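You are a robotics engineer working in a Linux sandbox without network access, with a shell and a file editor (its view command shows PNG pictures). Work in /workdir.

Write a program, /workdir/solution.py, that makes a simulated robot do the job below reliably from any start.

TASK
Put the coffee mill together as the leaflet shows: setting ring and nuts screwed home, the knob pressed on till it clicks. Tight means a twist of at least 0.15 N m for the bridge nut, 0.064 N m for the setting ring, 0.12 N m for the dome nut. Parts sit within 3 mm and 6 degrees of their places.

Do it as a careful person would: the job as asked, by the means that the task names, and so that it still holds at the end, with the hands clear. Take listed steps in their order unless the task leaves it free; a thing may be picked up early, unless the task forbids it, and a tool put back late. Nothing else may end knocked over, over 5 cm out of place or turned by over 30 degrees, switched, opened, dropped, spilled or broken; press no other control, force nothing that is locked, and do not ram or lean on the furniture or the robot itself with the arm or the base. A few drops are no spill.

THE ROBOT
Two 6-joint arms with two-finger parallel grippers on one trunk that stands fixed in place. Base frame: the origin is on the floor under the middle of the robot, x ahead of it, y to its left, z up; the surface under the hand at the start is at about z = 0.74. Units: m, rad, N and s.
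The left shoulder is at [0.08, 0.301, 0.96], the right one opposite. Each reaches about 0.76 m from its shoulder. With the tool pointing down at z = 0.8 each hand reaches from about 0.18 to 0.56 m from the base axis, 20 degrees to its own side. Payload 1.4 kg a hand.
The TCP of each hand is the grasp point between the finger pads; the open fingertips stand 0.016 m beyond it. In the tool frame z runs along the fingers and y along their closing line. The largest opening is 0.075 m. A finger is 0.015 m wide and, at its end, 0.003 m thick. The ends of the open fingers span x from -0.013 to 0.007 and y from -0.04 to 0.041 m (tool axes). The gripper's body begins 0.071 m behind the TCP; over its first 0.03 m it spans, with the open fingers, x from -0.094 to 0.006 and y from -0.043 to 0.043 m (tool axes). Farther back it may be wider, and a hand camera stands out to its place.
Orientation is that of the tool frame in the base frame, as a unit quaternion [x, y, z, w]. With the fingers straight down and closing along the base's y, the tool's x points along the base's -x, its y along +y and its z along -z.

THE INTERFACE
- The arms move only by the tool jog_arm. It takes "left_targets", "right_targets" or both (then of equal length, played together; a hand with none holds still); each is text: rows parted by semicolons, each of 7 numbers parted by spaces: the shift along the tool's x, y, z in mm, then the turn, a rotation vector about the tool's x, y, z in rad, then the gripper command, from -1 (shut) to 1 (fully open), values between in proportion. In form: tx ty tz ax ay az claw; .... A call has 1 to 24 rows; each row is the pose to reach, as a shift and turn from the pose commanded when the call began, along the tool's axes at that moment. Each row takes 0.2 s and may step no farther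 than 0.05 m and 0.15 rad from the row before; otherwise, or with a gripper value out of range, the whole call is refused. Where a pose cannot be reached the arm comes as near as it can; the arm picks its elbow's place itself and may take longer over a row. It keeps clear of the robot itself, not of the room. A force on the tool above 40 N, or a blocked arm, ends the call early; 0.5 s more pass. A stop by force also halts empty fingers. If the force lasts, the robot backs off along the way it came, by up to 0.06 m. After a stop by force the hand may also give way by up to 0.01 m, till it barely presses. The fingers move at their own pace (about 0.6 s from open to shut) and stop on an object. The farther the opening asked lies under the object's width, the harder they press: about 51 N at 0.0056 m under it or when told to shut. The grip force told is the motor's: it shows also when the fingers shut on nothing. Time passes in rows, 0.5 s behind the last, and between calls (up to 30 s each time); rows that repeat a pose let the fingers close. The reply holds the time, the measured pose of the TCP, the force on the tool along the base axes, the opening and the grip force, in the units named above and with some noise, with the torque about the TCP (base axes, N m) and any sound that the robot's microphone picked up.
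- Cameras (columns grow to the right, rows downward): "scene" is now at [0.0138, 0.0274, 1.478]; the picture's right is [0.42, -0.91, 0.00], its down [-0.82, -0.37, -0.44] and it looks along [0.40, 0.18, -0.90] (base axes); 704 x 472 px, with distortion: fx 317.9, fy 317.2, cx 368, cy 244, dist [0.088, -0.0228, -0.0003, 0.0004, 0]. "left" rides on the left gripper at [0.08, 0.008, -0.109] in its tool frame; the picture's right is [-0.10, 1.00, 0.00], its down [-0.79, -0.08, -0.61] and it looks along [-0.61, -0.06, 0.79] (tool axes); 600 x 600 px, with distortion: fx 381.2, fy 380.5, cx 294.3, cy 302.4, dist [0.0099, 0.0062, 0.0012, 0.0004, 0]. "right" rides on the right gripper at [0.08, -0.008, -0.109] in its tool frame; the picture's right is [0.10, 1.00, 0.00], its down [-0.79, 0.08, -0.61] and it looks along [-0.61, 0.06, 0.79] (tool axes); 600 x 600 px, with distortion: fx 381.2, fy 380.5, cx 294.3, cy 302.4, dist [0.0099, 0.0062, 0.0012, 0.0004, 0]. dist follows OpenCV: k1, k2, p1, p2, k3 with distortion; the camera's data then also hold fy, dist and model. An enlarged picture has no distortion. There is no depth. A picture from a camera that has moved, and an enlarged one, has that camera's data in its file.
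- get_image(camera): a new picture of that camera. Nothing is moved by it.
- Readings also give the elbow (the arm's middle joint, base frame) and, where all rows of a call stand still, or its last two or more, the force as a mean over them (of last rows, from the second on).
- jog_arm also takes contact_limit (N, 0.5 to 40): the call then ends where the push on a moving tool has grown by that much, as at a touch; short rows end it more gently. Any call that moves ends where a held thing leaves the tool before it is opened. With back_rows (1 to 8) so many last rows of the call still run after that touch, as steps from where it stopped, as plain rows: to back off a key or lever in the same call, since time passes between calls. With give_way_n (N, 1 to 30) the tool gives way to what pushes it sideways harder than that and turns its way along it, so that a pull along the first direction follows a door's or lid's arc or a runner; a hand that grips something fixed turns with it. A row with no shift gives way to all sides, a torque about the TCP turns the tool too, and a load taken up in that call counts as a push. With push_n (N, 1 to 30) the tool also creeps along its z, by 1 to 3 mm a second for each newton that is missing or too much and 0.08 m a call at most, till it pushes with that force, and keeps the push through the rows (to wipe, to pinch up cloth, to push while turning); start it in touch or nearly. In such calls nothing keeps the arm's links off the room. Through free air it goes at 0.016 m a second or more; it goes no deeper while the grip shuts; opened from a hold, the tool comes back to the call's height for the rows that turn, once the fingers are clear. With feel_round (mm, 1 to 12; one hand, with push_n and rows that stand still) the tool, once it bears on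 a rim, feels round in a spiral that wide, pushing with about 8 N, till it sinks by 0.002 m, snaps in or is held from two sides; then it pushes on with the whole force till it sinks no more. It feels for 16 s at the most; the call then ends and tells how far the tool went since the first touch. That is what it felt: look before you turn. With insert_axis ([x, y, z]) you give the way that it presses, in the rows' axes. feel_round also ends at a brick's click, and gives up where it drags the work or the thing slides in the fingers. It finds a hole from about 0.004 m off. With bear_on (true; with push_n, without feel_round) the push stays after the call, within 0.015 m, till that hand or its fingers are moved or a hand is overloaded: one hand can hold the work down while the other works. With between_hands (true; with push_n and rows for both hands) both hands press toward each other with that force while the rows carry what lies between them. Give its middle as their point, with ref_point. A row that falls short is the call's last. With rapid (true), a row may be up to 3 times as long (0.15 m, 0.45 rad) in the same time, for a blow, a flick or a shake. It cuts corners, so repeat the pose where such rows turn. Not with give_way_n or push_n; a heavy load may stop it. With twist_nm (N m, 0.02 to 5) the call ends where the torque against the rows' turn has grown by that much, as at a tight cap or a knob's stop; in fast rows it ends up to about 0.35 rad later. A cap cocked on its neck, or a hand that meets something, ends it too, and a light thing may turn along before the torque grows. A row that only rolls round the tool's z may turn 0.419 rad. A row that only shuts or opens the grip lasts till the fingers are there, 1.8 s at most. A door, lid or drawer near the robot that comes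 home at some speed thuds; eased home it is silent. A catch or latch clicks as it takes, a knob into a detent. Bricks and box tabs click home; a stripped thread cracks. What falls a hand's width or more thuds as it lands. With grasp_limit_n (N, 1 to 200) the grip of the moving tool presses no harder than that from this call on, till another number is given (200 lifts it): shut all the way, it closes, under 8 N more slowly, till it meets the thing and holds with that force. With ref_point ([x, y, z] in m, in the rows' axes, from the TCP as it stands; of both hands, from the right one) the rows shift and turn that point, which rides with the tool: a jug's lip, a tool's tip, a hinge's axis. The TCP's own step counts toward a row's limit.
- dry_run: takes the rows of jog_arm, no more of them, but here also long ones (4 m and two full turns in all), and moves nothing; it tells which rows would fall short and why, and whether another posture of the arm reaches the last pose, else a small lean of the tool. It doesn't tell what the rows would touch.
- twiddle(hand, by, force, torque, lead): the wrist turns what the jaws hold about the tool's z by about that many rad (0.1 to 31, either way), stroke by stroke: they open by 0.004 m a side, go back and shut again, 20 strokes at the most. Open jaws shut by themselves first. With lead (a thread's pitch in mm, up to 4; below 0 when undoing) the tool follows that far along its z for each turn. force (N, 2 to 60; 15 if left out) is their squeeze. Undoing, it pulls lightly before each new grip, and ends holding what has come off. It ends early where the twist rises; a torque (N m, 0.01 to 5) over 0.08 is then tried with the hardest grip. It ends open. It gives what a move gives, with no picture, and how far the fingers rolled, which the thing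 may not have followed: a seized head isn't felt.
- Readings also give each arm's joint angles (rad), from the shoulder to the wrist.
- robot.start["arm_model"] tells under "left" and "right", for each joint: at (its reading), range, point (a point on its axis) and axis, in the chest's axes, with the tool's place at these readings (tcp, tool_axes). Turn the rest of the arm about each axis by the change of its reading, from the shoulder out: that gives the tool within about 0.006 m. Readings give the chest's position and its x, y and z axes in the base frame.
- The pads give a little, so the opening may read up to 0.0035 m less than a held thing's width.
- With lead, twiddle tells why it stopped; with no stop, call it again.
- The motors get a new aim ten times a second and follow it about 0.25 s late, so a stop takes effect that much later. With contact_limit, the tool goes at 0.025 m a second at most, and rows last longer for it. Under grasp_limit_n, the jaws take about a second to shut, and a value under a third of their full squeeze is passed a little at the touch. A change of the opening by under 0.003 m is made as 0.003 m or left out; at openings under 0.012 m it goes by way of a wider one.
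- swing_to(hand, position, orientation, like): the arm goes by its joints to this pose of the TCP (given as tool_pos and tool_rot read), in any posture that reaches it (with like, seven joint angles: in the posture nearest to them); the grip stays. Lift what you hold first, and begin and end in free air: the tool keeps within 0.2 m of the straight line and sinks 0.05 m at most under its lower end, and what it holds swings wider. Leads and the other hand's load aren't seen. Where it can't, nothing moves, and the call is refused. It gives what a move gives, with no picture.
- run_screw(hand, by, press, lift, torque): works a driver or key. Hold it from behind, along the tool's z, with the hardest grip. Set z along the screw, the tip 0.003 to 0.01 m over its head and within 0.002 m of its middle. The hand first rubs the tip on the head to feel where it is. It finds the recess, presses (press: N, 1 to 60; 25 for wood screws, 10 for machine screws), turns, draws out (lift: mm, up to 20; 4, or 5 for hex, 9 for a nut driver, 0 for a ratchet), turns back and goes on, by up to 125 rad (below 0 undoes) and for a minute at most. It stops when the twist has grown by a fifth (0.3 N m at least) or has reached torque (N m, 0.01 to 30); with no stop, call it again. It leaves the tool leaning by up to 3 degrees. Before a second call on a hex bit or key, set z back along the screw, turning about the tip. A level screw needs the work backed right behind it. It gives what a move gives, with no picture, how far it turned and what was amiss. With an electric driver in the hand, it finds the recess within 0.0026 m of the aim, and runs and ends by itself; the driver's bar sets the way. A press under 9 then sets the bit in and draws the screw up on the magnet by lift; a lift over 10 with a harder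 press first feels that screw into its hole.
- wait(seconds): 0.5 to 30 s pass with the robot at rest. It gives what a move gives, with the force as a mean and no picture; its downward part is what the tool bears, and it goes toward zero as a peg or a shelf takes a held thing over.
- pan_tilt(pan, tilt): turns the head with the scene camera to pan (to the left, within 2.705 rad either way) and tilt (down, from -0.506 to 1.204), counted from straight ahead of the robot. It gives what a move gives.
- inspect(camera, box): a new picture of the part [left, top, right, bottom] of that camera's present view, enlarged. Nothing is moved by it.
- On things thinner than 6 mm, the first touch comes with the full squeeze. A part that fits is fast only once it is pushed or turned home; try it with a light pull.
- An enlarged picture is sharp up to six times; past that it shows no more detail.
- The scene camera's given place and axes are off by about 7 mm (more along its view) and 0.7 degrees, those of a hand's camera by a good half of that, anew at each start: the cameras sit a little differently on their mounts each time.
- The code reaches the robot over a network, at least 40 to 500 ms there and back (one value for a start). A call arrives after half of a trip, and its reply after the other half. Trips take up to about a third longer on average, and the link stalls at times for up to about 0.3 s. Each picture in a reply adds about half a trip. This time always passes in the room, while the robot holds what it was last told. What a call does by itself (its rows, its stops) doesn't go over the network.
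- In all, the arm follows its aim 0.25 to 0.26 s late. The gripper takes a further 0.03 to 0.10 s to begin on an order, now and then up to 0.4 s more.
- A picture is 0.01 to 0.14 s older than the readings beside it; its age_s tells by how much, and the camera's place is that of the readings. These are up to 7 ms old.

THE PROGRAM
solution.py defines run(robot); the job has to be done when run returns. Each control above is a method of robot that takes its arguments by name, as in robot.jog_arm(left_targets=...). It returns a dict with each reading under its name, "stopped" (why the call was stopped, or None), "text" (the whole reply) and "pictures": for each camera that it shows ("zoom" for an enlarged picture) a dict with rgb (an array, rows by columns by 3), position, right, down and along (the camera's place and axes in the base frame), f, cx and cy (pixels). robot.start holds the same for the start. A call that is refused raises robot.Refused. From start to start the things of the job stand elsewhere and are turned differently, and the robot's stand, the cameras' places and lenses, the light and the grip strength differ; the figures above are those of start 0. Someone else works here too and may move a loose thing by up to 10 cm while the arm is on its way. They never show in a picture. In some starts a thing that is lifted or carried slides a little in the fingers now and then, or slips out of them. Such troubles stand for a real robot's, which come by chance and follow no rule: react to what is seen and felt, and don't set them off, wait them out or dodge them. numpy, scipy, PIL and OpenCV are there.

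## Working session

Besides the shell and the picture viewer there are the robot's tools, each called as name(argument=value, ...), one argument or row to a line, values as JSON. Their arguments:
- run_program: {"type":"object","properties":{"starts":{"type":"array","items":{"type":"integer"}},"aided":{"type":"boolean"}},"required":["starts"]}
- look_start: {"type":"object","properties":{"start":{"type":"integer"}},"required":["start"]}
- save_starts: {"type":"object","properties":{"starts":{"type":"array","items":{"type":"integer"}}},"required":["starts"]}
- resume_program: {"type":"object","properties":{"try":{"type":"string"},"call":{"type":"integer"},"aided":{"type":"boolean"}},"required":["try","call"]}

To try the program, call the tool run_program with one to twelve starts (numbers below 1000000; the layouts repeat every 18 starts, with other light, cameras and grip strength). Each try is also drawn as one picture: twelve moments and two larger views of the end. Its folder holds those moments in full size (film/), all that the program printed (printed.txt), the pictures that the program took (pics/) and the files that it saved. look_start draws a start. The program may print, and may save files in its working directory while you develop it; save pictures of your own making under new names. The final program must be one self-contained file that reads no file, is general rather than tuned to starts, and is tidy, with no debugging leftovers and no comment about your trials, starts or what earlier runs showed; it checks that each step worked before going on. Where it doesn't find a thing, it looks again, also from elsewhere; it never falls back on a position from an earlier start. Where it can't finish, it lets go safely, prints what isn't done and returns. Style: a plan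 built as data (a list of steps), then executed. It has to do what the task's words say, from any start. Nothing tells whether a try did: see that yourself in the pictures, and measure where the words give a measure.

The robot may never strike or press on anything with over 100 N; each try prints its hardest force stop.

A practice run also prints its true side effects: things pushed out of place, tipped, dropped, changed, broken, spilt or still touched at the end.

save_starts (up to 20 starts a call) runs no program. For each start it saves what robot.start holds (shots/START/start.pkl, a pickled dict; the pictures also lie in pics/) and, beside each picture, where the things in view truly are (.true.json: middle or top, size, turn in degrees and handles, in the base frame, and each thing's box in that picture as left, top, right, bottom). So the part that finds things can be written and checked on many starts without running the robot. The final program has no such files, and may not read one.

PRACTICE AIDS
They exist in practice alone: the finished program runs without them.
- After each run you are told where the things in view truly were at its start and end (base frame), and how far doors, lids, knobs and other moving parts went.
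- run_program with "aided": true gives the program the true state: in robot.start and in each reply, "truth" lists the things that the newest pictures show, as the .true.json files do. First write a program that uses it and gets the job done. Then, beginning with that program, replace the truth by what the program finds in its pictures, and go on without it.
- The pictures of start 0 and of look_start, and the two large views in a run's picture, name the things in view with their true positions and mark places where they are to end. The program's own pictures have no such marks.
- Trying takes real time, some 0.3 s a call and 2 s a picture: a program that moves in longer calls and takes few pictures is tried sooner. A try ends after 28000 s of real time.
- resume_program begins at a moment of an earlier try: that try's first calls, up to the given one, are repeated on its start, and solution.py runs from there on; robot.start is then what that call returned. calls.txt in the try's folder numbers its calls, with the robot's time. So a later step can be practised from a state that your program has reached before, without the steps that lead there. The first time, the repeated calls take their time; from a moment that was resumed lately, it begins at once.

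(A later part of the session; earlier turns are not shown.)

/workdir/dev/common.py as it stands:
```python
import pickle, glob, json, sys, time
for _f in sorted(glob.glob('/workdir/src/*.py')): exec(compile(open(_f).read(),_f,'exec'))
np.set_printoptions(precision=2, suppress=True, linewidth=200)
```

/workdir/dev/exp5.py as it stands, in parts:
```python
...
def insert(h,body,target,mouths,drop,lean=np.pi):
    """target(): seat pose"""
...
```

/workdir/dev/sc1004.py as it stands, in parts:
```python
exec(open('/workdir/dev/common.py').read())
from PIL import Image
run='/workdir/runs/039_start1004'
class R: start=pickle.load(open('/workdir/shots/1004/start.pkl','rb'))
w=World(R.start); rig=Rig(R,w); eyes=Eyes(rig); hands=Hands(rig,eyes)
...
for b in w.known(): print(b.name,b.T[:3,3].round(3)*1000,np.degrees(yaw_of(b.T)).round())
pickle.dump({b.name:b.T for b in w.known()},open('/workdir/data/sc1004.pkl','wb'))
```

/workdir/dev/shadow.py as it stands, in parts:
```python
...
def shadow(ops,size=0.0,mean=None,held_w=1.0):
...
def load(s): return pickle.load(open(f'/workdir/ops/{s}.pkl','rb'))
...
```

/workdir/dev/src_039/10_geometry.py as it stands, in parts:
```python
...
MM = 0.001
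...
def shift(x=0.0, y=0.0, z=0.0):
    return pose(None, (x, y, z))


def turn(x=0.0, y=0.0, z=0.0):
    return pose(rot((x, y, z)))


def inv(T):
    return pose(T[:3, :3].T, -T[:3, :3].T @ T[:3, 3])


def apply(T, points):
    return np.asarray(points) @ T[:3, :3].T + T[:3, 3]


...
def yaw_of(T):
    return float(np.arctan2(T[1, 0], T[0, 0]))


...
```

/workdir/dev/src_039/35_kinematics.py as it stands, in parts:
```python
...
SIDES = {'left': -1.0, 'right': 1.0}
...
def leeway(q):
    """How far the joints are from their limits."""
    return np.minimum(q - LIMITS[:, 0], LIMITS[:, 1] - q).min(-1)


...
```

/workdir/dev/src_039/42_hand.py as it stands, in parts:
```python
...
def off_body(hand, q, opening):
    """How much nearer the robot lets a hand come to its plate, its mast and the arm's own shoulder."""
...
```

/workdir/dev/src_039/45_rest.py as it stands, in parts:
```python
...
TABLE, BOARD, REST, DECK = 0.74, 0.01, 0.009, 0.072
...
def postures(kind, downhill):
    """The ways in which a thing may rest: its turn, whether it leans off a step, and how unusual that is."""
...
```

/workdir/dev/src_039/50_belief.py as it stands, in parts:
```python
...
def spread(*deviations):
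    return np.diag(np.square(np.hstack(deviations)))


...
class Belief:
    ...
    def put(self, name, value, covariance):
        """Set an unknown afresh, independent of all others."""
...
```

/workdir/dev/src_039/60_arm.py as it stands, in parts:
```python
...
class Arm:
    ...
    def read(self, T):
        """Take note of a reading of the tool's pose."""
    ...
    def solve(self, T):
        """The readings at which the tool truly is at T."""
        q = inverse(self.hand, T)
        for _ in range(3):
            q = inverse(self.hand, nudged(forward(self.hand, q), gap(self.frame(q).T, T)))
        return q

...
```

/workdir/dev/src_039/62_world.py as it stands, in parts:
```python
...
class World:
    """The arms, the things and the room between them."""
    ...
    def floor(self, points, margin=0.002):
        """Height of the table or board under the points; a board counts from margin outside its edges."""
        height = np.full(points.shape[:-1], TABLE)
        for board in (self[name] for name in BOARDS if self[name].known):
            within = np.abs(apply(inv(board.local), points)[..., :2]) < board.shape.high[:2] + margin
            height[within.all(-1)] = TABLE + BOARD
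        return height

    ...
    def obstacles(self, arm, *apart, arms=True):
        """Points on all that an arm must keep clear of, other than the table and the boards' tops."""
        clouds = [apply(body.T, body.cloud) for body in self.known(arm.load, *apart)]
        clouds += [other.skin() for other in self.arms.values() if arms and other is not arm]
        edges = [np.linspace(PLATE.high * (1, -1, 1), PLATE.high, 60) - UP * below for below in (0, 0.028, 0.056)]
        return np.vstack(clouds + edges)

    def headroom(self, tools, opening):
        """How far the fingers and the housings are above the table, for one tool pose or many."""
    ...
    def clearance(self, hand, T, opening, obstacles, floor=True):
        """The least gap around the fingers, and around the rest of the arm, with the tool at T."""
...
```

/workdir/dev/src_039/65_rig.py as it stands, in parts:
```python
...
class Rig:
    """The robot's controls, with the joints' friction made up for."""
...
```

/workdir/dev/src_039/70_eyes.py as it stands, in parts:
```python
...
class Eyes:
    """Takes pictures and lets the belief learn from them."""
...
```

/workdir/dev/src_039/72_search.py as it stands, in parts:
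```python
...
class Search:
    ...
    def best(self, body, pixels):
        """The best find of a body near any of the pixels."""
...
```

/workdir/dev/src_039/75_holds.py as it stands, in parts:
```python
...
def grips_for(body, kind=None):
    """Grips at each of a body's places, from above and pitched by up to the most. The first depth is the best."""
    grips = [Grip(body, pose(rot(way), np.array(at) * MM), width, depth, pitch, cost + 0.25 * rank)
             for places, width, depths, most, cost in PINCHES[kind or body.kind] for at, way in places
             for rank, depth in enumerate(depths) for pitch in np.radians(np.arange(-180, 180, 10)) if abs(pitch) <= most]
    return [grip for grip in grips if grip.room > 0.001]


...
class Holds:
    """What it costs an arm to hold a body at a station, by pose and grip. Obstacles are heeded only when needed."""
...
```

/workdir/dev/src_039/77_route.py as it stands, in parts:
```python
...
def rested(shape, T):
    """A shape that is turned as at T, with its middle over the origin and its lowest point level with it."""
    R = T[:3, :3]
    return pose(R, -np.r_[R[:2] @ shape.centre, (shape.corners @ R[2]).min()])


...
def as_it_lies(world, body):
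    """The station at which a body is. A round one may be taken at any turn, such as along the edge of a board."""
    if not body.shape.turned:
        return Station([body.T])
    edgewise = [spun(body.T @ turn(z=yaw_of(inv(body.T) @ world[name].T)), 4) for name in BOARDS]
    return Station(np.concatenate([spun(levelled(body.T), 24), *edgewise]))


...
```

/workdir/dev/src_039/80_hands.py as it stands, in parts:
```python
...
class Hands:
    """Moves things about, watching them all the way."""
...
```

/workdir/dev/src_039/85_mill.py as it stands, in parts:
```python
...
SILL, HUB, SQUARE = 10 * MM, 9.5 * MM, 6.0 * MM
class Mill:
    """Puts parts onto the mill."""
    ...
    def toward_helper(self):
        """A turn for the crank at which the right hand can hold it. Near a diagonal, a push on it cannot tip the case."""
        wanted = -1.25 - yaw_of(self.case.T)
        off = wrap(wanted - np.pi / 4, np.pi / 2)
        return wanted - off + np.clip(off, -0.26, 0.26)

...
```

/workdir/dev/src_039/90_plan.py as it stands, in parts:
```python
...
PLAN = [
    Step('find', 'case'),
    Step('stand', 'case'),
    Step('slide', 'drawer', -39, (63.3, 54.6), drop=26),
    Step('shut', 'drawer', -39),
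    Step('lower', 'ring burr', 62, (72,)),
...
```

```bash
cd /workdir && cat > dev/sc1004b.py <<'E'
exec(open('/workdir/dev/common.py').read())
class R: start=pickle.load(open('/workdir/shots/1004/start.pkl','rb'))
w=World(R.start); rig=Rig(R,w); eyes=Eyes(rig); hands=Hands(rig,eyes); mill=Mill(hands)
for a in w.arms.values(): a.q=np.array([-SIDES[a.hand]*1.6,.35,1.4,1.3,0,0])
D=spread([5e-4]*3,[.004]*3)
for k,T in pickle.load(open('/workdir/data/sc1004.pkl','rb')).items(): w[k].put(T,D)
case=w['case']; case.put(shift(.348,.138,TABLE)@turn(z=np.radians(120)),D)
for st in PLAN[4:13]: w[st.name].put(shift(st.x*MM,0,st.seat*MM),D,case)
w['drawer'].put(shift(0,.039,SILL),D,case)
E
cat > /tmp/a.py <<'E'
exec(open('/workdir/dev/sc1004b.py').read())
body=w['lock washer']; print('in case frame',(inv(case.T)@body.T)[:3,3]*1e3,'in board',(inv(w['right board'].T)@body.T)[:3,3]*1e3)
grips=grips_for(body); st=as_it_lies(w,body)
for arm in w.arms.values():
    obs=w.obstacles(arm,body,arms=False); H=Holds(w,arm,st,grips,obs); print(arm.hand,np.isfinite(H.costs).sum(0))
    rows=[]
    for at in zip(*np.nonzero(np.isfinite(H.costs))):
        T,grip=H.tools[at],grips[at[1]]
        least=np.array([min(w.headroom(T,o)[0] for o in (grip.opening,grip.width)),1,1,1,1])
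        for stop in (T,T@shift(z=-grip.back),shift(*st.way)@T):
            q,gaps=arm.solve(stop),w.clearance(arm.hand,stop,grip.opening,obs,floor=False); least[1:]=np.minimum(least[1:],(*gaps,leeway(q),off_body(arm.hand,q,grip.opening)))
        rows.append(((least-(-0.0015,0.0003,0.006,0.015,0.003)).min(),at,least*1e3,np.degrees(yaw_of(T)).round(),np.degrees(np.arccos(-T[2,2])).round()))
    for r in sorted(rows,key=first,reverse=True)[:6]: print('  ',r)
E
python3 /tmp/a.py
```

```text
in case frame [-110.23   41.79   -0.04] in board [-162.94  -31.23    0.22]
left [ 0  0  0  0  0  0  0  0  0  0  0  0  0  0  0  0 21  0  0  0  0  0]
   (np.float64(-0.0003653671425347129), (np.int64(14), np.int64(16)), array([ -1.87,   5.46,  15.93, 280.37, 103.98]), np.float64(30.0), np.float64(0.0))
   (np.float64(-0.0003932724287372693), (np.int64(29), np.int64(16)), array([ -1.89,  13.39,  16.47, 610.24, 189.63]), np.float64(164.0), np.float64(0.0))
   (np.float64(-0.000395155544177185), (np.int64(23), np.int64(16)), array([ -1.9 ,  13.  ,  16.43, 611.13, 190.22]), np.float64(165.0), np.float64(0.0))
   (np.float64(-0.0004010588315792054), (np.int64(15), np.int64(16)), array([ -1.9 ,   5.16,  15.92, 544.3 , 109.74]), np.float64(45.0), np.float64(0.0))
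   (np.float64(-0.00219810073114827), (np.int64(2), np.int64(16)), array([  0.07,   4.55,   3.8 , 688.38, 180.13]), np.float64(-150.0), np.float64(0.0))
   (np.float64(-0.004815232834895567), (np.int64(20), np.int64(16)), array([ -1.8 ,  33.57,   1.18, 602.46, 166.14]), np.float64(120.0), np.float64(0.0))
right [ 0  0  0  0  0  0  0  0  0  0  0  0  0  0  0  0 22  0  0  0  0  0]
   (np.float64(-0.0003932724287372693), (np.int64(29), np.int64(16)), array([ -1.89,  13.39,  16.47, 568.07, 189.66]), np.float64(164.0), np.float64(0.0))
   (np.float64(-0.000395155544177185), (np.int64(23), np.int64(16)), array([ -1.9 ,  13.  ,  16.43, 566.08, 190.25]), np.float64(165.0), np.float64(0.0))
   (np.float64(-0.00219810073114827), (np.int64(2), np.int64(16)), array([  0.07,   4.55,   3.8 , 483.99, 179.98]), np.float64(-150.0), np.float64(0.0))
   (np.float64(-0.004815232834895567), (np.int64(20), np.int64(16)), array([ -1.8 ,  33.57,   1.18, 302.64, 166.3 ]), np.float64(120.0), np.float64(0.0))
   (np.float64(-0.006), (np.int64(19), np.int64(16)), array([ -1.75,  34.36,   0.  ,  32.42, 163.52]), np.float64(105.0), np.float64(0.0))
   (np.float64(-0.007097701200456554), (np.int64(21), np.int64(16)), array([ -8.6 ,  30.46,  10.11, 565.85, 171.97]), np.float64(135.0), np.float64(0.0))
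```

```bash
cd /workdir && cat dev/slips.py; python3 dev/slips.py 2>&1 | cut -c1-220 | tail -40; ls ops
```

```text
import re,glob,sys,pickle,numpy as np
names={'ring burr':'ring burr','spindle':'burr spindle'}
for run in sorted(glob.glob('runs/03[3-8]*')):
    try: L=open(run+'/log.txt').read().splitlines(); calls={c['n']:c for c in pickle.load(open(run+'/calls.pkl','rb')) if 'reply' in c}
    except Exception as e: continue
    done=any('ALL DONE' in l for l in L); out=[]
    for l in L:
        m=re.search(r'TROUBLE the (.*) has slipped',l)
        if not m: continue
        n=int(l.split()[0]); key=m[1].rstrip(' 12').split()[-1] if 'washer' not in m[1] and 'nut' not in m[1] and 'ring' not in m[1] else m[1].rstrip(' 12')
        pos=case=None
        for k in sorted(calls):
            T=calls[k]['reply'].get('truth') or []
            c=[x for x in T if x['name']=='mill case']
            if c and k<n+60: case=np.array(c[0]['centre'])
            a=[x for x in T if key in x['name']]
            if k>n+3 and a and pos is None: pos=np.array(a[0]['centre'])
        out.append(f"{m[1]}@{n}"+(f" r{np.hypot(*(pos-case)[:2])*1e3:.0f} z{pos[2]*1e3:.0f}" if pos is not None else ' ?'))
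    if out or not done: print(run[5:8],run[-3:],'OK ' if done else 'BAD',out,'' if done else [l.split('TROUBLE')[1][:50] for l in L if 'TROUBLE' in l][-1:])
035 135 BAD [] [' the case is nowhere to be seen']
035 138 BAD [] [' the left arm was stopped on its way']
035 139 BAD ['drawer@179 r301 z785', 'spindle@1028 r195 z758'] [' no good hold on the spindle']
035 140 OK  ['setting ring@873 r344 z754'] 
035 141 OK  ['setting ring@658 r138 z744'] 
035 144 OK  ['ring burr@150 r316 z754', 'lock washer@1077 r155 z751'] 
036 145 BAD [] [' the bridge nut 2 is not between the fingers']
036 146 BAD [] [' the left arm was stopped on its way']
036 149 BAD [] [' no way to bring the dome nut to its place']
036 156 BAD ['dome nut@1225 ?', 'dome nut@1277 ?'] [' the dome nut is not where it was']
036 157 BAD [] [' swing_to was refused: it found no way there; noth']
037 155 BAD [] [' the dome nut is not on the mill']
037 159 BAD [] [' the lock washer is nowhere to be seen']
037 163 BAD [] [' no free way for the left arm']
037 175 BAD [] [' the dome nut does not go on']
038 184 OK  ['ring burr@218 r218 z759', 'bush@507 r326 z750'] 
038 185 OK  ['drawer@83 r173 z762', 'drawer@136 r175 z762'] 
038 186 BAD ['ring burr@142 r285 z756', 'ring burr@188 r284 z756', 'ring burr@259 r3 z820'] [' the ring burr is nowhere to be seen']
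038 191 OK  ['drawer@86 r430 z772', 'funnel@302 r371 z768'] 
152.pkl
181.pkl
```

```bash
cd /workdir && grep -n -A14 'lock washer has slipped' runs/035_start144/log.txt | cut -c1-170 | head -5; awk '$1>1077 && $1<1150' runs/035_start144/log.txt | grep -v -E 'look|fit|pic' | cut -c1-200 | head -30; sleep 420; ls ops; cat /tmp/exact_*.log | grep -v tight
```

```text
2210:1077 1641.7 TROUBLE the lock washer has slipped out of the fingers
2211-1082 1660.3       + leaflet        n240 q0.97 s 0.1 mv [-0.2  0.4 -0.5 -0.1 -0.2 -0.1] 
2212-1102 1660.3    look scene f1600
2213-1102 1660.3       + case           n102 q0.73 s 4.7 mv [ 0.   0.5 -0.2  0.  -0.1 -0.1] err -9.1 0.6 1.1 tilt 0.3/0 yaw 0.1
2214-1102 1660.3       + funnel         n153 q0.76 s 0.4 mv [ 0.1  0.1  0.2 -0.  -0.1 -0. ] err -9.7 0.2 -0.2 tilt 0.2/0
1082 1660.3       + leaflet        n240 q0.97 s 0.1 mv [-0.2  0.4 -0.5 -0.1 -0.2 -0.1] 
1102 1660.3       + case           n102 q0.73 s 4.7 mv [ 0.   0.5 -0.2  0.  -0.1 -0.1] err -9.1 0.6 1.1 tilt 0.3/0 yaw 0.1
1102 1660.3       + funnel         n153 q0.76 s 0.4 mv [ 0.1  0.1  0.2 -0.  -0.1 -0. ] err -9.7 0.2 -0.2 tilt 0.2/0
1102 1660.3       + bridge         n160 q0.82 s 0.1 mv [-0.  -0.   0.   0.   0.   0.1] err -10.0 0.7 0.0 tilt 0.3/0 yaw -179.3
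1102 1660.3       + crank          n217 q0.84 s 0.5 mv [-0.   0.1  0.  -0.3 -0.1  0.1] err -7.2 0.4 0.4 tilt 0.9/0 yaw 0.6
1102 1660.3       + ring burr      n 99 q0.81 s 0.1 mv [ 0.1  0.   0.1 -0.  -0.   0. ] err -9.0 0.6 -0.3 tilt 0.7/0
1102 1660.3       + spindle        n109 q0.68 s 3.7 mv [ 0.2  0.3  0.6  0.  -0.1  0.1] err -9.9 0.7 -0.5 tilt 0.3/0
1102 1660.3       + setting ring   n216 q0.60 s 0.4 mv [ 0.1 -0.1  0.1  0.2 -0.1 -0. ] err -9.6 0.8 -0.7 tilt 0.3/0
1102 1660.3       + knob           n142 q0.77 s 0.5 mv [-0.   0.2 -0.  -1.  -0.5  0.4] err -8.7 -0.9 0.8 tilt 77.7/76
1102 1660.3       + bridge nut 1   n195 q0.67 s 0.1 mv [ 0.   0.1 -0.  -0.  -0.  -0. ] err -9.2 0.6 -0.5 tilt 0.6/0
1102 1660.3       + bridge nut 2   n193 q0.70 s 0.0 mv [ 0. -0. -0. -0.  0. -0.] err -8.7 0.0 -0.7 tilt 0.5/0
1102 1660.3       + dome nut       n129 q0.63 s 0.3 mv [-0.1  0.1 -0.1 -1.  -1.5 -1.8] err -7.4 -0.8 2.2 tilt 6.7/0
1102 1660.3       + left board     n239 q0.68 s 0.1 mv [ 0.1  0.  -0.   0.   0.   0. ] err -12.2 0.4 0.6 tilt 0.3/0 yaw 0.8
1102 1660.3       + right board    n221 q0.67 s 1.7 mv [-0.1  0.3 -0.2  0.  -0.   0. ] 
1102 1660.3       ? lock washer m0.93 q0.93 [0.26 0.04 0.75] 0.1s
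1102 1660.3 FOUND lock washer 0.93 [0.26 0.04 0.75] err -9 -0 -0 tilt 0/0
1102 1660.3 MISSING []
1102 1660.3 ROUTE lock washer left lean 0 direct [-0.98  0.62  1.92  0.6   0.01  0.59] 8.9s
1106 1688.1       + crank          n 56 q0.81 s 0.0 mv [ 0.   0.2 -0.1 -0.2 -0.1 -0. ] err -7.3 0.3 0.5 tilt 1.0/0 yaw 0.6
1106 1688.1       + knob           n 52 q0.83 s 0.1 mv [-0.2 -0.  -0.2  0.1 -0.  -0.1] err -8.7 -0.9 0.8 tilt 77.7/76
1106 1688.1       - lock washer    n158 q0.03 s 1.5 mv [ 0.7 -0.2  1.1  0.9  0.4  0.3] err -14.0 66.0 -0.2 tilt 0.4/0
1106 1688.1       + right board    n141 q0.63 s 0.8 mv [ 0.2  0.1 -0.  -0.   0.1 -0.1] err -7.6 0.4 -0.1 tilt 0.4/0 yaw 0.6
1107 1688.1       - lock washer    n237 q0.01 s 0.9 mv [-0.3  0.5 -0.5  0.6 -0.6  0. ] err -14.0 66.0 -0.2 tilt 0.4/0
1107 1688.1       + right board    n116 q0.64 s 0.8 mv [-0.1 -0.  -0.3 -0.2 -0.  -0.1] err -7.6 0.4 -0.1 tilt 0.4/0 yaw 0.6
1107 1688.1       ? lock washer m0.62 q0.62 [ 0.27 -0.02  0.75] 0.0s
1107 1688.1 FOUND lock washer 0.62 [ 0.27 -0.03  0.75] err -8 -2 -0 tilt 1/0
1107 1688.1 CONFIRM lock washer False err -8 -2 -0 tilt 1/0
1107 1688.1 ROUTE lock washer left lean 1 direct [-1.11  0.74  1.7   0.69 -0.01  0.99] 11.1s
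1110 1704.3       + crank          n206 q0.74 s 1.7 mv [0.4 0.9 0.1 0.1 0.2 0.2] err -7.3 0.3 0.5 tilt 0.9/0 yaw 0.6
1110 1704.3       + knob           n187 q0.68 s 0.6 mv [ 0.1  0.1  0.5  0.2  0.1 -0.2] err -8.7 -0.9 0.8 tilt 77.7/76
150.pkl
152.pkl
156.pkl
181.pkl
183.pkl
Traceback (most recent call last):
  File "/workdir/dev/exact.py", line 66, in <module>
    try: run(Fake())
         ~~~^^^^^^^^
  File "old", line 2840, in run
  File "old", line 2814, in carry_out
  File "old", line 2282, in find
  File "old", line 1468, in find_fingers
  File "old", line 1357, in picture
  File "/workdir/dev/exact.py", line 23, in f
    fn=next(FILES); d=json.load(open(fn[:-4]+'.json')); d['rgb']=np.array(Image.open(fn).convert('RGB')); r['pictures']={'zoom' if name=='inspect' else k['camera']:d}
StopIteration
The mill is put together.
150 1874 1874 5105 188
Stopped, as the dome nut is not where it was. Not done: dome nut, knob, drawer
156 1533 1533 4353 415
The mill is put together.
183 1394 1394 4435 207
```

```bash
cd /workdir && sleep 100; S=$(ls ops | sed 's/.pkl//' | paste -sd,); echo $S; python3 dev/shadow.py $S size=0 size=2e-4 | cut -c1-170
```

```text
150,152,156,181,183Traceback (most recent call last):
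  File "/workdir/dev/shadow.py", line 47, in <module>
    t0=time.time(); out={s:eval(f'shadow(o,{spec})') for s,o in OPS.items()}; print(spec,round(time.time()-t0))
                           ~~~~^^^^^^^^^^^^^^^^^^^^^
  File "<string>", line 1, in <module>
  File "/workdir/dev/shadow.py", line 26, in shadow
    k=used+KINDS.index(kind(ctx['name'])); T=ctx['T']; p=T[:3,:3]@ctx['centre']+T[:3,3]
           ~~~~~~~~~~~^^^^^^^^^^^^^^^^^^^
ValueError: 'leaflet' is not in list
```

```bash
cd /workdir && sed -i "s/'right board'\]$/'right board','leaflet']/" dev/shadow.py; S=$(ls ops | sed 's/.pkl//' | paste -sd,); echo $S; python3 dev/shadow.py $S size=0 size=2e-4 | cut -c1-170
```

```text
150,152,156,181,183,185
size=0 3
  ring burr      n= 14 mean [-0.31  0.09  1.13] sd [0.32 0.41 0.36]  along by start [ 0.2 -0.1 -0.8 -0.2 -0.3 -0.7]
  spindle        n= 25 mean [ 0.8   0.05 -0.92] sd [0.36 0.28 0.34]  along by start [0.6 0.8 0.2 1.  1.3 0.9]
  funnel         n= 36 mean [0.6  0.1  0.04] sd [0.43 0.54 0.28]  along by start [ 0.4  1.   0.8 -0.2  0.9  0.7]
  bridge         n= 29 mean [-0.04 -0.08  0.4 ] sd [0.27 0.48 0.29]  along by start [ 0.4  0.2 -0.4 -0.1 -0.2 -0.2]
  bush           n= 49 mean [-0.16 -0.14  1.32] sd [0.41 0.29 0.73]  along by start [-0.2  0.5 -0.8 -0.3  0.1 -0.2]
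  bridge nut     n= 30 mean [-0.63  0.07  1.25] sd [0.65 0.55 0.4 ]  along by start [-0.5  0.6 -1.4 -1.2 -0.8 -0.5]
  thrust washer  n= 44 mean [-0.13 -0.1  -0.22] sd [0.23 0.45 0.67]  along by start [-0.6 -0.1  0.1  0.  -0.1 -0. ]
  setting ring   n= 30 mean [ 0.08 -0.11 -0.06] sd [0.42 0.44 0.26]  along by start [ 0.2  0.7 -0.7  0.4  0.  -0.1]
  lock washer    n= 25 mean [-0.07  0.07 -0.46] sd [0.32 0.55 0.82]  along by start [ 0.5 -0.1 -0.  -0.6 -0.  -0.2]
  crank          n= 24 mean [0.03 0.06 0.64] sd [0.62 0.75 0.56]  along by start [ 1.2  0.1 -0.3  0.2 -0.9 -0.1]
  dome nut       n= 46 mean [ 0.67  0.13 -1.6 ] sd [1.44 0.61 2.38]  along by start [-0.6  3.1  2.1 -0.6  0.5 -0.5]
  knob           n= 12 mean [-0.68  0.3   1.46] sd [0.67 1.13 0.28]  along by start [-0.2 -1.5 -0.3  0.1 -1.5]
size=2e-4 3
  ring burr      n= 14 mean [-0.29  0.09  1.11] sd [0.46 0.42 0.56]  along by start [ 0.2  0.1 -0.8 -0.2 -0.1 -1. ]
  spindle        n= 25 mean [ 0.78  0.05 -0.83] sd [0.42 0.27 0.51]  along by start [0.6 0.6 0.1 1.  1.5 0.9]
  funnel         n= 36 mean [0.32 0.14 0.36] sd [0.5  0.5  0.29]  along by start [ 0.3  0.9  0.5 -0.7  0.5  0.4]
  bridge         n= 29 mean [-0.07 -0.07  0.4 ] sd [0.29 0.47 0.35]  along by start [ 0.4  0.2 -0.3 -0.2 -0.3 -0.3]
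  bush           n= 49 mean [-0.22 -0.15  1.46] sd [0.39 0.28 0.92]  along by start [-0.2  0.5 -0.8 -0.3 -0.  -0.5]
  bridge nut     n= 30 mean [-0.09 -0.02  0.27] sd [0.71 0.54 0.48]  along by start [ 0.   1.4 -0.6 -0.5 -0.6 -0.3]
  thrust washer  n= 44 mean [-0.15 -0.1  -0.08] sd [0.23 0.46 0.68]  along by start [-0.6 -0.2  0.1 -0.  -0.1 -0. ]
  setting ring   n= 30 mean [-0.05 -0.12  0.13] sd [0.38 0.44 0.44]  along by start [-0.2  0.1 -0.7  0.6  0.  -0.1]
  lock washer    n= 25 mean [-0.42  0.06  0.3 ] sd [0.39 0.57 0.57]  along by start [ 0.2 -0.6 -0.4 -1.  -0.  -0.7]
  crank          n= 24 mean [0.03 0.07 0.51] sd [0.56 0.73 0.55]  along by start [ 1.1  0.2 -0.2  0.1 -0.7 -0.2]
  dome nut       n= 46 mean [ 0.21  0.07 -0.47] sd [0.96 0.57 1.35]  along by start [-0.6  0.9  1.8 -0.9  0.6 -0.6]
  knob           n= 12 mean [-0.52  0.29  0.88] sd [0.66 1.08 0.63]  along by start [ 0.  -1.4  0.1 -0.1 -1.2]
    size case           [-0.02 -0.12 -0.09 -0.13 -0.13 -0.05] +- 0.05
    size drawer         [-0.04 -0.29 -0.25  0.01 -0.09 -0.05] +- 0.11
    size ring burr      [0.03 0.03 0.06 0.06 0.01 0.03] +- 0.01
    size spindle        [ 0.03  0.09  0.17  0.04  0.24 -0.03] +- 0.05
    size funnel         [-0.14 -0.12 -0.1  -0.12 -0.17 -0.1 ] +- 0.02
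    size bridge         [-0.02  0.08  0.03 -0.12  0.    0.13] +- 0.03
    size bush           [0.04 0.06 0.11 0.09 0.08 0.07] +- 0.02
    size bridge nut     [0.11 0.1  0.08 0.13 0.09 0.1 ] +- 0.01
    size thrust washer  [-0.    0.01 -0.03  0.   -0.01 -0.01] +- 0.03
    size setting ring   [-0.01 -0.03  0.02 -0.01 -0.01  0.02] +- 0.02
    size lock washer    [-0.03 -0.05 -0.02 -0.06 -0.   -0.06] +- 0.02
    size crank          [-0.15 -0.14 -0.13 -0.04 -0.07 -0.17] +- 0.05
    size dome nut       [ 0.05  0.02 -0.16 -0.03  0.08  0.08] +- 0.03
    size knob           [ 0.06  0.17  0.08  0.13 -0.05  0.06] +- 0.06
    size left board     [ 0.2  -0.17  0.13  0.07 -0.04  0.11] +- 0.1
    size right board    [ 0.11  0.11 -0.08 -0.11  0.07  0.11] +- 0.1
    size leaflet        [0.   0.   0.11 0.   0.04 0.09] +- 0.1
```

```bash
cd /workdir && cat > /tmp/b.py <<'E'
import sys; sys.path.insert(0,'/workdir/dev')
from shadow import *
np.set_printoptions(suppress=True,linewidth=200,precision=1)
for s in sys.argv[1].split(','):
    o=load(s); A=shadow(o)[0]; B=shadow(o,2e-4)[0]; C=shadow(o,4e-4)[0]; print(s)
    for a,b,c in zip(A,B,C):
        if a[0]=='dome nut': print(' ',a[1],a[2],b[2],c[2])
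E
python3 /tmp/b.py 152,156 | head -60; ls ops
```

```text
152
  1185 [ 1.1  1.1 -4.5] [-0.   1.  -1.5] [-0.1  1.  -1.2]
  1193 [ 2.6  0.6 -3. ] [ 0.3  0.5 -0.5] [ 0.1  0.5 -0.3]
  1197 [ 2.7  0.8 -3.4] [ 0.4  0.6 -0.9] [ 0.2  0.6 -0.7]
  1201 [ 3.8  1.1 -4.9] [ 1.4  1.  -2.3] [ 1.2  0.9 -2.1]
  1204 [ 4.6  1.1 -4.6] [ 2.1  0.9 -2. ] [ 1.9  0.9 -1.8]
  1207 [ 3.9  1.  -4.7] [ 1.5  0.9 -2.1] [ 1.3  0.9 -1.9]
156
  1078 [ 2.2  1.4 -4.4] [ 2.1  1.2 -0.7] [ 2.1  1.2 -0.4]
  1082 [ 2.5  0.2 -3.6] [ 2.3 -0.1  0.3] [ 2.3 -0.1  0.6]
  1085 [ 1.5  1.3 -4.2] [ 1.4  1.1 -0.2] [1.4 1.1 0.2]
  1089 [ 1.1  0.8 -5.6] [ 1.1  0.6 -1.6] [ 1.1  0.6 -1.2]
  1093 [ 2.4 -0.4 -4.1] [ 1.9 -0.5 -0.1] [ 1.8 -0.6  0.2]
  1096 [ 2.2  0.5 -2.7] [2.  0.3 1.3] [1.9 0.3 1.6]
  1100 [ 1.7  0.4 -5.2] [ 1.6  0.2 -1.2] [ 1.6  0.2 -0.8]
  1108 [ 2.4  0.3 -6.3] [ 1.7  0.1 -2.4] [ 1.6  0.1 -2. ]
  1112 [ 2.6 -0.1 -7.9] [ 1.8 -0.3 -3.9] [ 1.7 -0.3 -3.5]
150.pkl
152.pkl
156.pkl
181.pkl
183.pkl
185.pkl
```

```bash
cd /workdir && grep -l feel_round dev/*.py; grep -n -i -E 'past|blocked|rel_err' dev/hooks.py | cut -c1-260; for r in runs/038*; do echo $r $(grep -E 'PAST|PUSH|ENTER' $r/log.txt | grep dome | cut -c1-110 | wc -l); done; grep -h -E 'PAST|PUSH|ENTER' runs/038*/log.txt | grep dome | cut -c1-150 | head -50
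```

```text
132:wrap_log(Mill,'enter',lambda s,r,arm,goal,step,mouth,*a,**k: log('PASSED' if r else 'BLOCKED',mouth,mm(gap(arm.load.T,goal(mouth))).round(1),*stat(s.rig,arm)))
176:def rel_err(w,body):
184:    r0=rel(); r=_glance(self,body); d=self.world['case'].T[:3,:3]@(rel()-r0); e=rel_err(self.world,body)
runs/038_start181 0
runs/038_start183 0
runs/038_start184 0
runs/038_start185 0
runs/038_start186 0
runs/038_start187 0
runs/038_start188 0
runs/038_start189 0
runs/038_start191 0
runs/038_start193 0
runs/038_start195 0
runs/038_start211 0
```

```bash
cd /workdir && cat > dev/dome.py <<'E'
# dome nut pushes from calls.pkl: true nut position relative to the spindle around each call
import pickle,glob,sys,numpy as np
np.set_printoptions(suppress=True,linewidth=200,precision=1)
for s in sys.argv[1:]:
    run=glob.glob('/workdir/runs/*start'+s)[-1]; calls=[c for c in pickle.load(open(run+'/calls.pkl','rb')) if 'reply' in c]; case=None; out=[]
    for c in calls:
        r=c['reply']; T={t['name']:t for t in r.get('truth') or []}
        if 'mill case' in T: case=np.array(T['mill case']['centre'])
        if 'dome nut' in T and case is not None:
            d=(np.array(T['dome nut']['centre'])-np.r_[case[:2],.74])*1e3
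            hand=[h for h in('left','right') if .012<r[h+'_width']<.02]
            if np.hypot(*d[:2])<8 and d[2]<175 and hand:
                out.append(f"{c['n']}{'i' if c['name']=='inspect' else ''}:{d[0]:.0f},{d[1]:.0f},{d[2]-8:.0f}|{r[hand[0]+'_tool_pos'][2]*1e3-900:.1f}")
            elif out and not hand: break
    print(s,' '.join(out[:44]))
    if len(sys.argv)==2: print(T['dome nut'])
E
python3 dev/dome.py 181; python3 dev/dome.py 183 184 185 187 188 189 191 193 195 211
```

```text
Traceback (most recent call last):
  File "/workdir/dev/dome.py", line 11, in <module>
    hand=[h for h in('left','right') if .012<r[h+'_width']<.02]
                                             ~^^^^^^^^^^^^
KeyError: 'left_width'
Traceback (most recent call last):
  File "/workdir/dev/dome.py", line 11, in <module>
    hand=[h for h in('left','right') if .012<r[h+'_width']<.02]
                                             ~^^^^^^^^^^^^
KeyError: 'left_width'
```

```bash
cd /workdir && sed -i "s/        if 'dome nut' in T and case is not None:/        if 'dome nut' in T and case is not None and 'left_width' in r:/" dev/dome.py; python3 dev/dome.py 181; python3 dev/dome.py 183 184 185 187 188 189 191 193 195 211
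```

```text
181 959:0,0,157|17.0 961:1,0,155|15.8 962:1,0,155|15.9 963:2,0,158|18.5 964:2,0,158|18.2 965:2,1,158|18.3 966:2,1,158|18.6 968:1,1,158|18.6 970:0,0,154|13.8 972:0,0,154|14.3 974:-1,0,154|13.9 975:-1,0,155|15.0 976:-1,0,157|17.1 977:-1,0,157|17.0 978:0,1,157|17.4 979:0,1,157|17.4 980:0,1,157|17.4 982:0,1,157|17.3 983:0,1,157|17.0 984:0,0,157|16.7 985:0,0,157|16.7 986:0,0,157|16.6 987:0,0,157|16.6 988:0,0,157|16.6 990:0,1,155|14.5 991:0,1,154|14.3 992:0,1,156|15.8 993:0,1,156|15.7 994:0,1,156|15.8 995:0,1,156|15.8 996:2,0,158|17.9 998:3,1,158|17.6 999:3,1,158|17.5 1000:2,2,158|17.2 1001:0,0,154|13.0 1003:1,0,155|14.9 1005:3,1,159|17.6 1006:2,1,158|16.8 1008:2,1,158|16.4 1010:1,1,158|17.1 1012:0,1,157|16.4 1013:0,-1,157|16.7 1014:0,0,157|16.5 1016:0,0,157|16.5
{'name': 'dome nut', 'centre': [0.331, 0.201, 0.902], 'size': [0.018, 0.018, 0.016], 'yaw': 180.0, 'tilt': 0, 'foot_top_z': [0.893, 0.91]}
183 1129:-1,0,158|18.9 1131:0,0,157|18.5 1132:-1,-1,157|17.4 1133:0,-1,158|18.9 1135:0,-1,157|18.4 1137:0,0,158|18.9 1139:-1,0,154|13.8 1140:-1,0,154|14.1
184 1223:0,0,158|14.7 1225:1,-1,157|14.4 1227:1,0,157|14.6 1229:1,0,154|10.5 1230:1,0,154|10.5
185 1089:1,0,161|80.2 1091:1,-1,160|80.2 1092:1,0,158|80.2 1094:0,1,154|80.2 1095:1,0,154|80.2 1097:1,0,154|80.2 1098:1,0,154|80.2 1100:1,0,154|80.2 1101:1,0,154|80.2 1102:1,0,154|80.2 1104:1,0,154|80.2 1106:1,0,154|80.2 1108:1,0,154|80.2 1110:1,0,154|80.2 1111:1,0,154|80.2 1112:1,0,154|80.2 1113:1,0,154|79.9 1114:1,0,154|-7.6 1115:1,0,154|-7.6 1117:1,0,154|-7.6 1119:0,0,154|9.4 1120:0,0,153|9.3 1121:0,0,153|9.0 1122:1,0,153|-7.6 1123:1,0,153|-7.6 1125:1,0,153|-7.6 1126:1,0,153|8.8 1127:0,0,153|8.6 1128:0,0,153|8.5 1129:1,0,153|-7.6 1130:1,0,153|-7.6 1132:1,0,153|8.2 1133:0,0,152|7.7 1134:0,0,152|7.4 1135:1,0,152|-7.6 1136:1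,0,152|-7.6 1138:1,0,152|-7.6 1139:1,0,152|8.3 1140:0,0,152|8.0 1141:0,0,152|7.9 1142:1,0,152|-7.6 1143:1,0,152|-7.6 1145:1,0,152|-7.6 1146:2,0,152|7.8
187 1031:-1,-1,159|79.6 1033:-1,1,159|79.6 1035:-2,1,158|79.6 1036:-2,1,158|79.6 1037:-2,1,158|79.6 1038:-1,2,158|79.6 1039:-1,0,158|79.6 1041:0,0,154|79.6 1042:0,0,154|79.6 1044:0,0,154|79.6 1045:0,0,154|79.6 1047:0,0,154|79.6 1048:0,0,154|79.6 1049:0,0,154|79.6 1051:0,0,154|79.6 1053:0,0,154|79.6 1055:0,0,154|79.6 1056:0,0,154|79.6 1058:0,0,154|79.6 1059:0,0,154|79.6 1060:0,0,154|79.6 1061:0,0,154|79.6 1062:0,0,154|79.0 1063:0,0,154|-3.0 1064:0,0,154|-3.0 1066:0,0,154|-3.0 1068:0,0,154|-3.0 1069:0,0,154|7.4 1070:0,0,153|10.7 1071:0,0,153|10.4 1072:1,0,153|-3.2 1073:0,0,153|-3.2 1075:-1,0,153|8.0 1076:-1,0,153|10.7 1077:-1,0,153|10.6 1078:0,0,153|-3.2 1079:-1,0,153|-3.2 1081:-1,0,153|7.5 1082:-1,0,152|10.4 1083:-1,0,152|10.1 1084:0,0,152|-3.2 1085:0,0,152|-3.2 1087:-1,0,152|-3.2 1088:-1,0,152|-3.2
188 1082:-2,0,157|16.2 1084:-1,0,158|17.7 1085:-1,1,158|17.7 1086:-2,1,158|18.3 1087:-2,1,159|18.8 1088:-2,1,159|18.6 1090:-1,1,159|18.4 1091:-1,1,159|18.5 1093:-1,1,159|18.5 1095:0,0,154|13.0 1096:0,0,154|13.0
189 1627:-1,-1,158|78.5 1629:-1,0,158|78.5 1630:-2,1,159|78.5 1631:-1,1,159|78.5 1632:-1,1,159|78.5 1633:-1,1,158|78.5 1634:0,1,158|78.5 1636:-1,0,158|78.5 1638:0,0,158|78.5 1640:0,0,154|78.5 1641:0,0,154|78.5 1643:0,-1,154|78.6 1644:0,-1,154|78.6 1646:0,-1,154|78.6 1647:0,-1,154|78.6 1648:0,-1,154|78.6 1650:0,-1,154|78.6 1652:0,-1,154|78.6 1653:0,-1,154|78.6 1655:0,-1,154|78.6 1657:0,-1,154|78.6 1658:0,-1,154|78.6 1659:0,-1,154|78.6 1660:0,-1,154|78.6 1661:0,-1,154|78.2 1662:0,-1,154|13.5 1663:0,-1,154|13.5 1665:0,-1,154|13.5 1667:0,-1,154|7.6 1668:-1,-1,153|5.1 1669:-1,-1,153|4.9 1670:0,0,153|13.5 1671:0,0,153|13.5 1673:0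,0,153|13.5 1674:0,0,153|8.5 1675:0,-1,153|5.9 1676:0,-1,153|5.8 1677:1,0,153|13.5 1678:1,0,153|13.5 1680:0,0,153|13.5 1681:0,0,153|8.3 1682:0,-1,152|5.9 1683:0,-1,152|5.7 1684:1,0,152|13.6
191 1226:-1,2,157|13.2 1228:-1,1,157|13.6 1229:-1,2,158|14.3 1230:0,1,160|16.0 1232:0,1,160|15.8 1234:-1,1,160|15.8 1236:-1,1,154|9.4 1237:-1,1,154|9.4
193 1253:0,0,158|16.3 1256:0,0,158|16.6 1257:0,-1,158|17.1 1258:0,-1,157|16.0 1260:-1,-1,154|11.8 1261:-1,-1,154|11.8
195 996:1,0,158|15.6 998:0,0,154|11.4 999:0,0,154|11.5
211 1812:0,0,157|12.3 1814:0,0,154|8.9 1815:0,0,154|8.8
```

```bash
cd /workdir && sed -i "s/hand=\[h for h in('left','right') if .012<r\[h+'_width'\]<.02\]/hand=[h for h in('left','right') if .012<r[h+'_width']<.02 and r[h+'_grasp_force']>25]/; s/out\[:44\]/out[:70]/" dev/dome.py; python3 dev/dome.py 152 156 175 155 147 | cut -c1-1500; ls ops
```

```text
152 1184:1,-4,164|23.1 1187:-4,1,162|22.2 1188:-2,2,162|22.3 1189:-3,2,161|21.4 1190:-2,3,160|20.6 1191:-3,1,159|19.5 1192:-3,1,159|20.2 1194:-1,2,163|23.5 1195:-2,2,162|22.3 1196:-2,2,162|22.6 1198:-2,1,158|18.1 1200:-3,2,162|22.3 1202:-2,1,162|22.6 1203:-2,2,162|22.8 1205:0,3,162|22.2 1206:-1,2,162|22.9 1208:0,1,156|17.0 1209:-1,1,156|16.8
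156 1077:3,0,161|19.5 1079:4,1,159|17.0 1081:2,-2,159|18.7 1083:2,-1,160|19.3 1084:2,0,162|21.3 1086:2,1,158|16.7 1088:2,0,159|18.9 1090:0,1,163|23.0 1091:1,1,165|24.6 1092:1,0,162|20.9 1094:4,0,162|21.8 1095:2,1,162|22.0 1097:3,1,159|17.7 1099:3,0,161|20.2 1101:0,-2,161|20.7 1102:3,-1,166|26.0 1103:2,-1,164|23.4 1104:4,0,165|24.1 1105:4,0,165|24.2 1106:3,-3,163|22.3 1107:4,-2,163|23.3 1109:1,0,165|24.1 1110:2,0,165|24.5 1111:3,-1,165|24.6 1113:3,0,158|17.2 1114:3,2,158|17.9
175 1358:0,2,158|15.0 1360:2,0,158|15.0 1361:2,0,158|15.0 1362:2,0,158|14.7 1363:1,0,158|14.9 1364:1,0,158|14.9 1365:2,0,158|15.0 1366:2,0,158|14.8 1368:2,0,158|14.8 1369:2,0,158|14.8 1370:2,0,158|14.7 1371:1,0,158|14.7 1373:2,0,158|14.7 1375:1,1,158|15.1 1377:1,0,158|14.9 1378:1,0,158|14.8 1379:1,0,158|15.1 1380:1,0,158|15.0 1381:1,0,158|14.8 1382:1,0,158|14.9 1383:1,0,158|14.7 1385:1,0,158|14.6 1386:1,0,158|14.6 1387:1,0,158|15.0 1388:1,0,158|14.8 1389:1,0,158|14.9 1390:1,0,158|14.8 1391:2,0,158|14.7 1393:2,0,158|14.8 1394:1,0,158|14.7 1395:1,0,158|14.7 1396:2,0,158|14.6 1397:2,0,158|14.5 1398:1,0,158|14.5 1399:2,0,158|14.4 1401:2,0,158|14.8 1402:2,0,158|14.6 1403:2,0,158|14.5 1404:2,0,158|14.7 1405:2,0,158|14.8 1406:2,0,158|14.7 1407:2,0,158|14.5 1408:3,0,158|14.6 1410:2,0,158|15.2 1412:1,0,158|14.8 1413:1,-1,158|14.8 1414:1,-1,158|14.6 1415:1,-1,158|14.5 1416:1,-1,158|14.4 1417:1,-1,158|14.4 1418:1,-1,158|14.5 1420:1,-1,158|14.2 1421:1,-1,158|14.6 1422:1,-1,158|14.5 1423:1,-1,158|14.6 1424:1,-1,158|14.6 1425:1,-1,158|14.5 1426:1,-1,158|14.4 1428:1,-1,158|14.3 1429:1,-1,158|14.2 1430:1,-1,158|14.4 1431:1,-1,158|14.5 1432:1,-1,158|14.5 1433:1,-1,158|14.5 1434:1,-1,158|14.4 1436:1,-1,158|14.3 1437:1,-1,158|14.2 1438:1,-1,158|14.3 1439:1,-1,158|14.3 1440:1,-1,158|14.3
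155 1284:-2,1,158|16.1 1286:0,0,157|15.2 1287:0,0,161|19.1 1288:0,0,160|18.0 1289:0,0,160|17.9 1290:0,0,160|17.8 1291:-1,1,159|17.5 1292:0,0,159|17.7 1294:0,0,159|17.7 1295:0,1,159|17.4 1296:0,0,159|17.2 1298:0,0,154|11.7 1299:0,0,154|11.7
147 1210:1,3,159|15.3 1212:1,0,160|16.3 1213:1,1,161|17.1 1214:1,1,161|17.0 1215:1,2,162|18.0 1216:0,2,161|17.2 1217:0,2,161|17.1 1218:0,2,161|17.1 1220:1,1,161|17.4 1222:2,2,159|14.6 1224:1,2,160|16.5 1226:0,0,162|18.9 1227:0,0,162|18.7 1228:1,2,162|18.5 1230:1,1,162|18.1 1232:2,3,159|14.7 1234:1,3,160|16.2 1236:-1,1,160|16.7 1237:0,0,161|17.6 1238:0,0,161|17.5 1240:0,0,158|14.0 1242:1,2,159|16.0 1244:3,0,163|20.1 1245:1,1,163|19.7 1246:1,2,163|19.5 1248:3,3,159|14.8 1250:1,4,161|17.5 1252:0,-3,163|20.6 1253:1,0,163|20.1 1255:3,1,164|20.4 1256:2,0,163|18.8 1257:2,2,163|19.0 1258:2,2,162|18.2 1259:2,0,162|18.3 1260:2,0,162|18.9 1262:2,2,159|14.6 1264:0,3,163|19.2 1266:1,2,163|19.2 1268:1,2,163|19.3 1270:0,2,163|19.2 1272:0,0,162|19.0 1273:0,1,162|18.8 1274:0,1,162|19.2 1275:0,2,159|14.3 1277:0,0,161|17.3 1279:-1,0,161|17.7 1280:-1,0,162|18.1 1282:-1,0,158|13.9 1283:0,0,155|11.7
150.pkl
152.pkl
156.pkl
181.pkl
183.pkl
184.pkl
185.pkl
```

```bash
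cd /workdir && cat > /tmp/c.py <<'E'
import pickle,glob,collections,numpy as np
for s in (181,183,184,188,193,152,147):
    run=glob.glob(f'/workdir/runs/*start{s}')[-1]; calls=[c for c in pickle.load(open(run+'/calls.pkl','rb')) if 'reply' in c]
    C=collections.defaultdict(collections.Counter)
    for c in calls:
        for t in c['reply'].get('truth') or []:
            if 'foot_top_z' in t and t['foot_top_z'][1]>.8 : C[t['name']][tuple(round(z*1e3-740) for z in t['foot_top_z'])+(round(t['centre'][2]*1e3-740),)]+=1
    print(s,{k:v.most_common(3 if k in('burr spindle','dome nut') else 1) for k,v in C.items() if k in('burr spindle','dome nut','mill case','mill crank')})
E
python3 /tmp/c.py
```

```text
181 {'mill case': [((0, 128, 64), 1283)], 'burr spindle': [((53, 157, 105), 816), ((53, 158, 105), 245), ((10, 114, 62), 185)], 'mill crank': [((138, 165, 152), 85)], 'dome nut': [((148, 165, 157), 156), ((153, 170, 162), 46), ((157, 174, 165), 19)]}
183 {'mill case': [((0, 128, 64), 1385)], 'burr spindle': [((53, 157, 105), 989), ((10, 114, 62), 202), ((53, 158, 105), 177)], 'mill crank': [((138, 165, 152), 97)], 'dome nut': [((148, 165, 157), 144), ((153, 170, 162), 32), ((150, 167, 158), 12)]}
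184 {'mill case': [((0, 128, 64), 1460)], 'burr spindle': [((53, 157, 105), 990), ((10, 114, 62), 291), ((53, 158, 105), 162)], 'mill crank': [((138, 165, 152), 91)], 'dome nut': [((148, 165, 157), 152), ((153, 170, 162), 32), ((152, 168, 160), 7)]}
188 {'mill case': [((0, 128, 64), 1360)], 'burr spindle': [((53, 157, 105), 863), ((53, 158, 105), 265), ((76, 181, 129), 6)], 'mill crank': [((138, 165, 152), 83)], 'dome nut': [((148, 165, 157), 160), ((153, 170, 162), 30), ((149, 165, 157), 15)]}
193 {'mill case': [((0, 128, 64), 1502)], 'burr spindle': [((53, 157, 105), 942), ((53, 158, 105), 234), ((59, 164, 112), 7)], 'mill crank': [((134, 167, 151), 84)], 'dome nut': [((148, 165, 157), 167), ((153, 170, 162), 29), ((153, 169, 161), 6)]}
152 {'mill case': [((0, 128, 64), 1438)], 'burr spindle': [((53, 157, 105), 994), ((53, 158, 105), 229), ((53, 158, 106), 10)], 'mill crank': [((134, 167, 150), 81)], 'dome nut': [((148, 165, 157), 150), ((153, 170, 162), 24), ((160, 180, 170), 13)]}
147 {'mill case': [((0, 128, 64), 1501)], 'burr spindle': [((53, 157, 105), 936), ((53, 158, 105), 368), ((10, 114, 62), 189)], 'mill crank': [((134, 167, 151), 123)], 'dome nut': [((148, 165, 157), 141), ((153, 170, 162), 27), ((160, 181, 171), 13)]}
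```

```bash
cd /workdir && cat > dev/tight.py <<'E'
# which places around the mill allow any grip on a dropped part
exec(open('/workdir/dev/sc1004b.py').read())
cv2.setNumThreads(1)
for n in('crank','dome nut','knob','lock washer'): w[n].known=False
def trial(name,count,seed=0):
    rng=np.random.default_rng(seed); body=w[name]; idx=[s.name for s in PLAN].index(name)
    for k,st in enumerate(PLAN[4:16],4):
        w[st.name].known=False
        if k<idx: w[st.name].put(shift(st.x*MM,0,st.seat*MM)@turn(z=mill.toward_helper()*(st.name=='crank')),D,case)
    grips=grips_for(body); out=[]; t0=time.time()
    while len(out)<count:
        p=apply(case.T,np.r_[rng.uniform(-.17,.17,2),0]); P=postures(body.kind,np.zeros(3)); T=P[0][0] if rng.random()<.5 and body.shape.turned and name!='spindle' else P[rng.integers(len(P))][0]
        T=shift(*p)@rested(body.shape,T); pts=apply(T,body.shape.corners); fl=w.floor(pts,0); gapc=(np.abs(apply(inv(case.T),pts)[:,:2]).max(1)).min()-.0633
        if gapc<0 or np.ptp(fl)>0: continue
        body.put(shift(z=fl[0]-TABLE)@T,D); st=as_it_lies(w,body); obs=w.obstacles(w.arms['left'],body,arms=False)
        ok=any(Holds(w,a,st,grips,obs).best() is not None for a in w.arms.values()); out.append((round(gapc*1e3),ok,round(p[0]*1e3),round(T[2,2],1)))
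    body.known=False
    print(name,f'{time.time()-t0:.0f}s fail {sum(not o[1] for o in out)}/{count}: (gap,x,up)',sorted((o[0],o[2],o[3]) for o in out if not o[1]),'least ok gaps',sorted(o[0] for o in out if o[1])[:5],flush=True)
for name in sys.argv[2:]: trial(name,int(sys.argv[1]))
E
pgrep -f exact.py | wc -l; OMP_NUM_THREADS=1 OPENBLAS_NUM_THREADS=1 timeout 500 python3 dev/tight.py 40 'lock washer' 'bridge nut 1' 'setting ring' 'knob' 'crank'; ls ops
```

```text
5
lock washer 140s fail 12/40: (gap,x,up) [(0, 303, np.float64(1.0)), (2, 389, np.float64(1.0)), (3, 262, np.float64(1.0)), (3, 393, np.float64(1.0)), (3, 448, np.float64(1.0)), (4, 293, np.float64(1.0)), (7, 408, np.float64(1.0)), (12, 300, np.float64(1.0)), (69, 172, np.float64(1.0)), (73, 181, np.float64(1.0)), (84, 138, np.float64(1.0)), (88, 144, np.float64(1.0))] least ok gaps [26, 27, 30, 33, 34]
bridge nut 1 75s fail 4/40: (gap,x,up) [(71, 172, np.float64(1.0)), (73, 183, np.float64(0.0)), (75, 154, np.float64(1.0)), (94, 212, np.float64(0.0))] least ok gaps [5, 5, 6, 8, 15]
setting ring 55s fail 5/40: (gap,x,up) [(0, 246, np.float64(0.0)), (63, 172, np.float64(1.0)), (67, 154, np.float64(1.0)), (79, 145, np.float64(0.0)), (91, 161, np.float64(0.0))] least ok gaps [7, 16, 21, 24, 28]
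knob 42s fail 5/40: (gap,x,up) [(2, 296, np.float64(0.3)), (4, 246, np.float64(0.3)), (50, 174, np.float64(0.3)), (64, 183, np.float64(0.3)), (70, 154, np.float64(1.0))] least ok gaps [1, 2, 10, 20, 25]
crank 11s fail 26/40: (gap,x,up) [(2, 473, np.float64(1.0)), (7, 436, np.float64(1.0)), (11, 203, np.float64(1.0)), (13, 221, np.float64(1.0)), (14, 448, np.float64(1.0)), (20, 227, np.float64(1.0)), (22, 245, np.float64(1.0)), (25, 211, np.float64(1.0)), (27, 243, np.float64(1.0)), (30, 245, np.float64(1.0)), (31, 173, np.float64(1.0)), (31, 200, np.float64(1.0)), (32, 283, np.float64(1.0)), (33, 427, np.float64(1.0)), (33, 468, np.float64(1.0)), (36, 471, np.float64(1.0)), (37, 246, np.float64(1.0)), (41, 207, np.float64(1.0)), (43, 200, np.float64(1.0)), (55, 221, np.float64(1.0)), (64, 172, np.float64(1.0)), (72, 191, np.float64(1.0)), (73, 206, np.float64(1.0)), (75, 181, np.float64(1.0)), (80, 352, np.float64(1.0)), (84, 132, np.float64(1.0))] least ok gaps [34, 38, 38, 42, 43]
150.pkl
152.pkl
156.pkl
181.pkl
183.pkl
184.pkl
185.pkl
187.pkl
188.pkl
```

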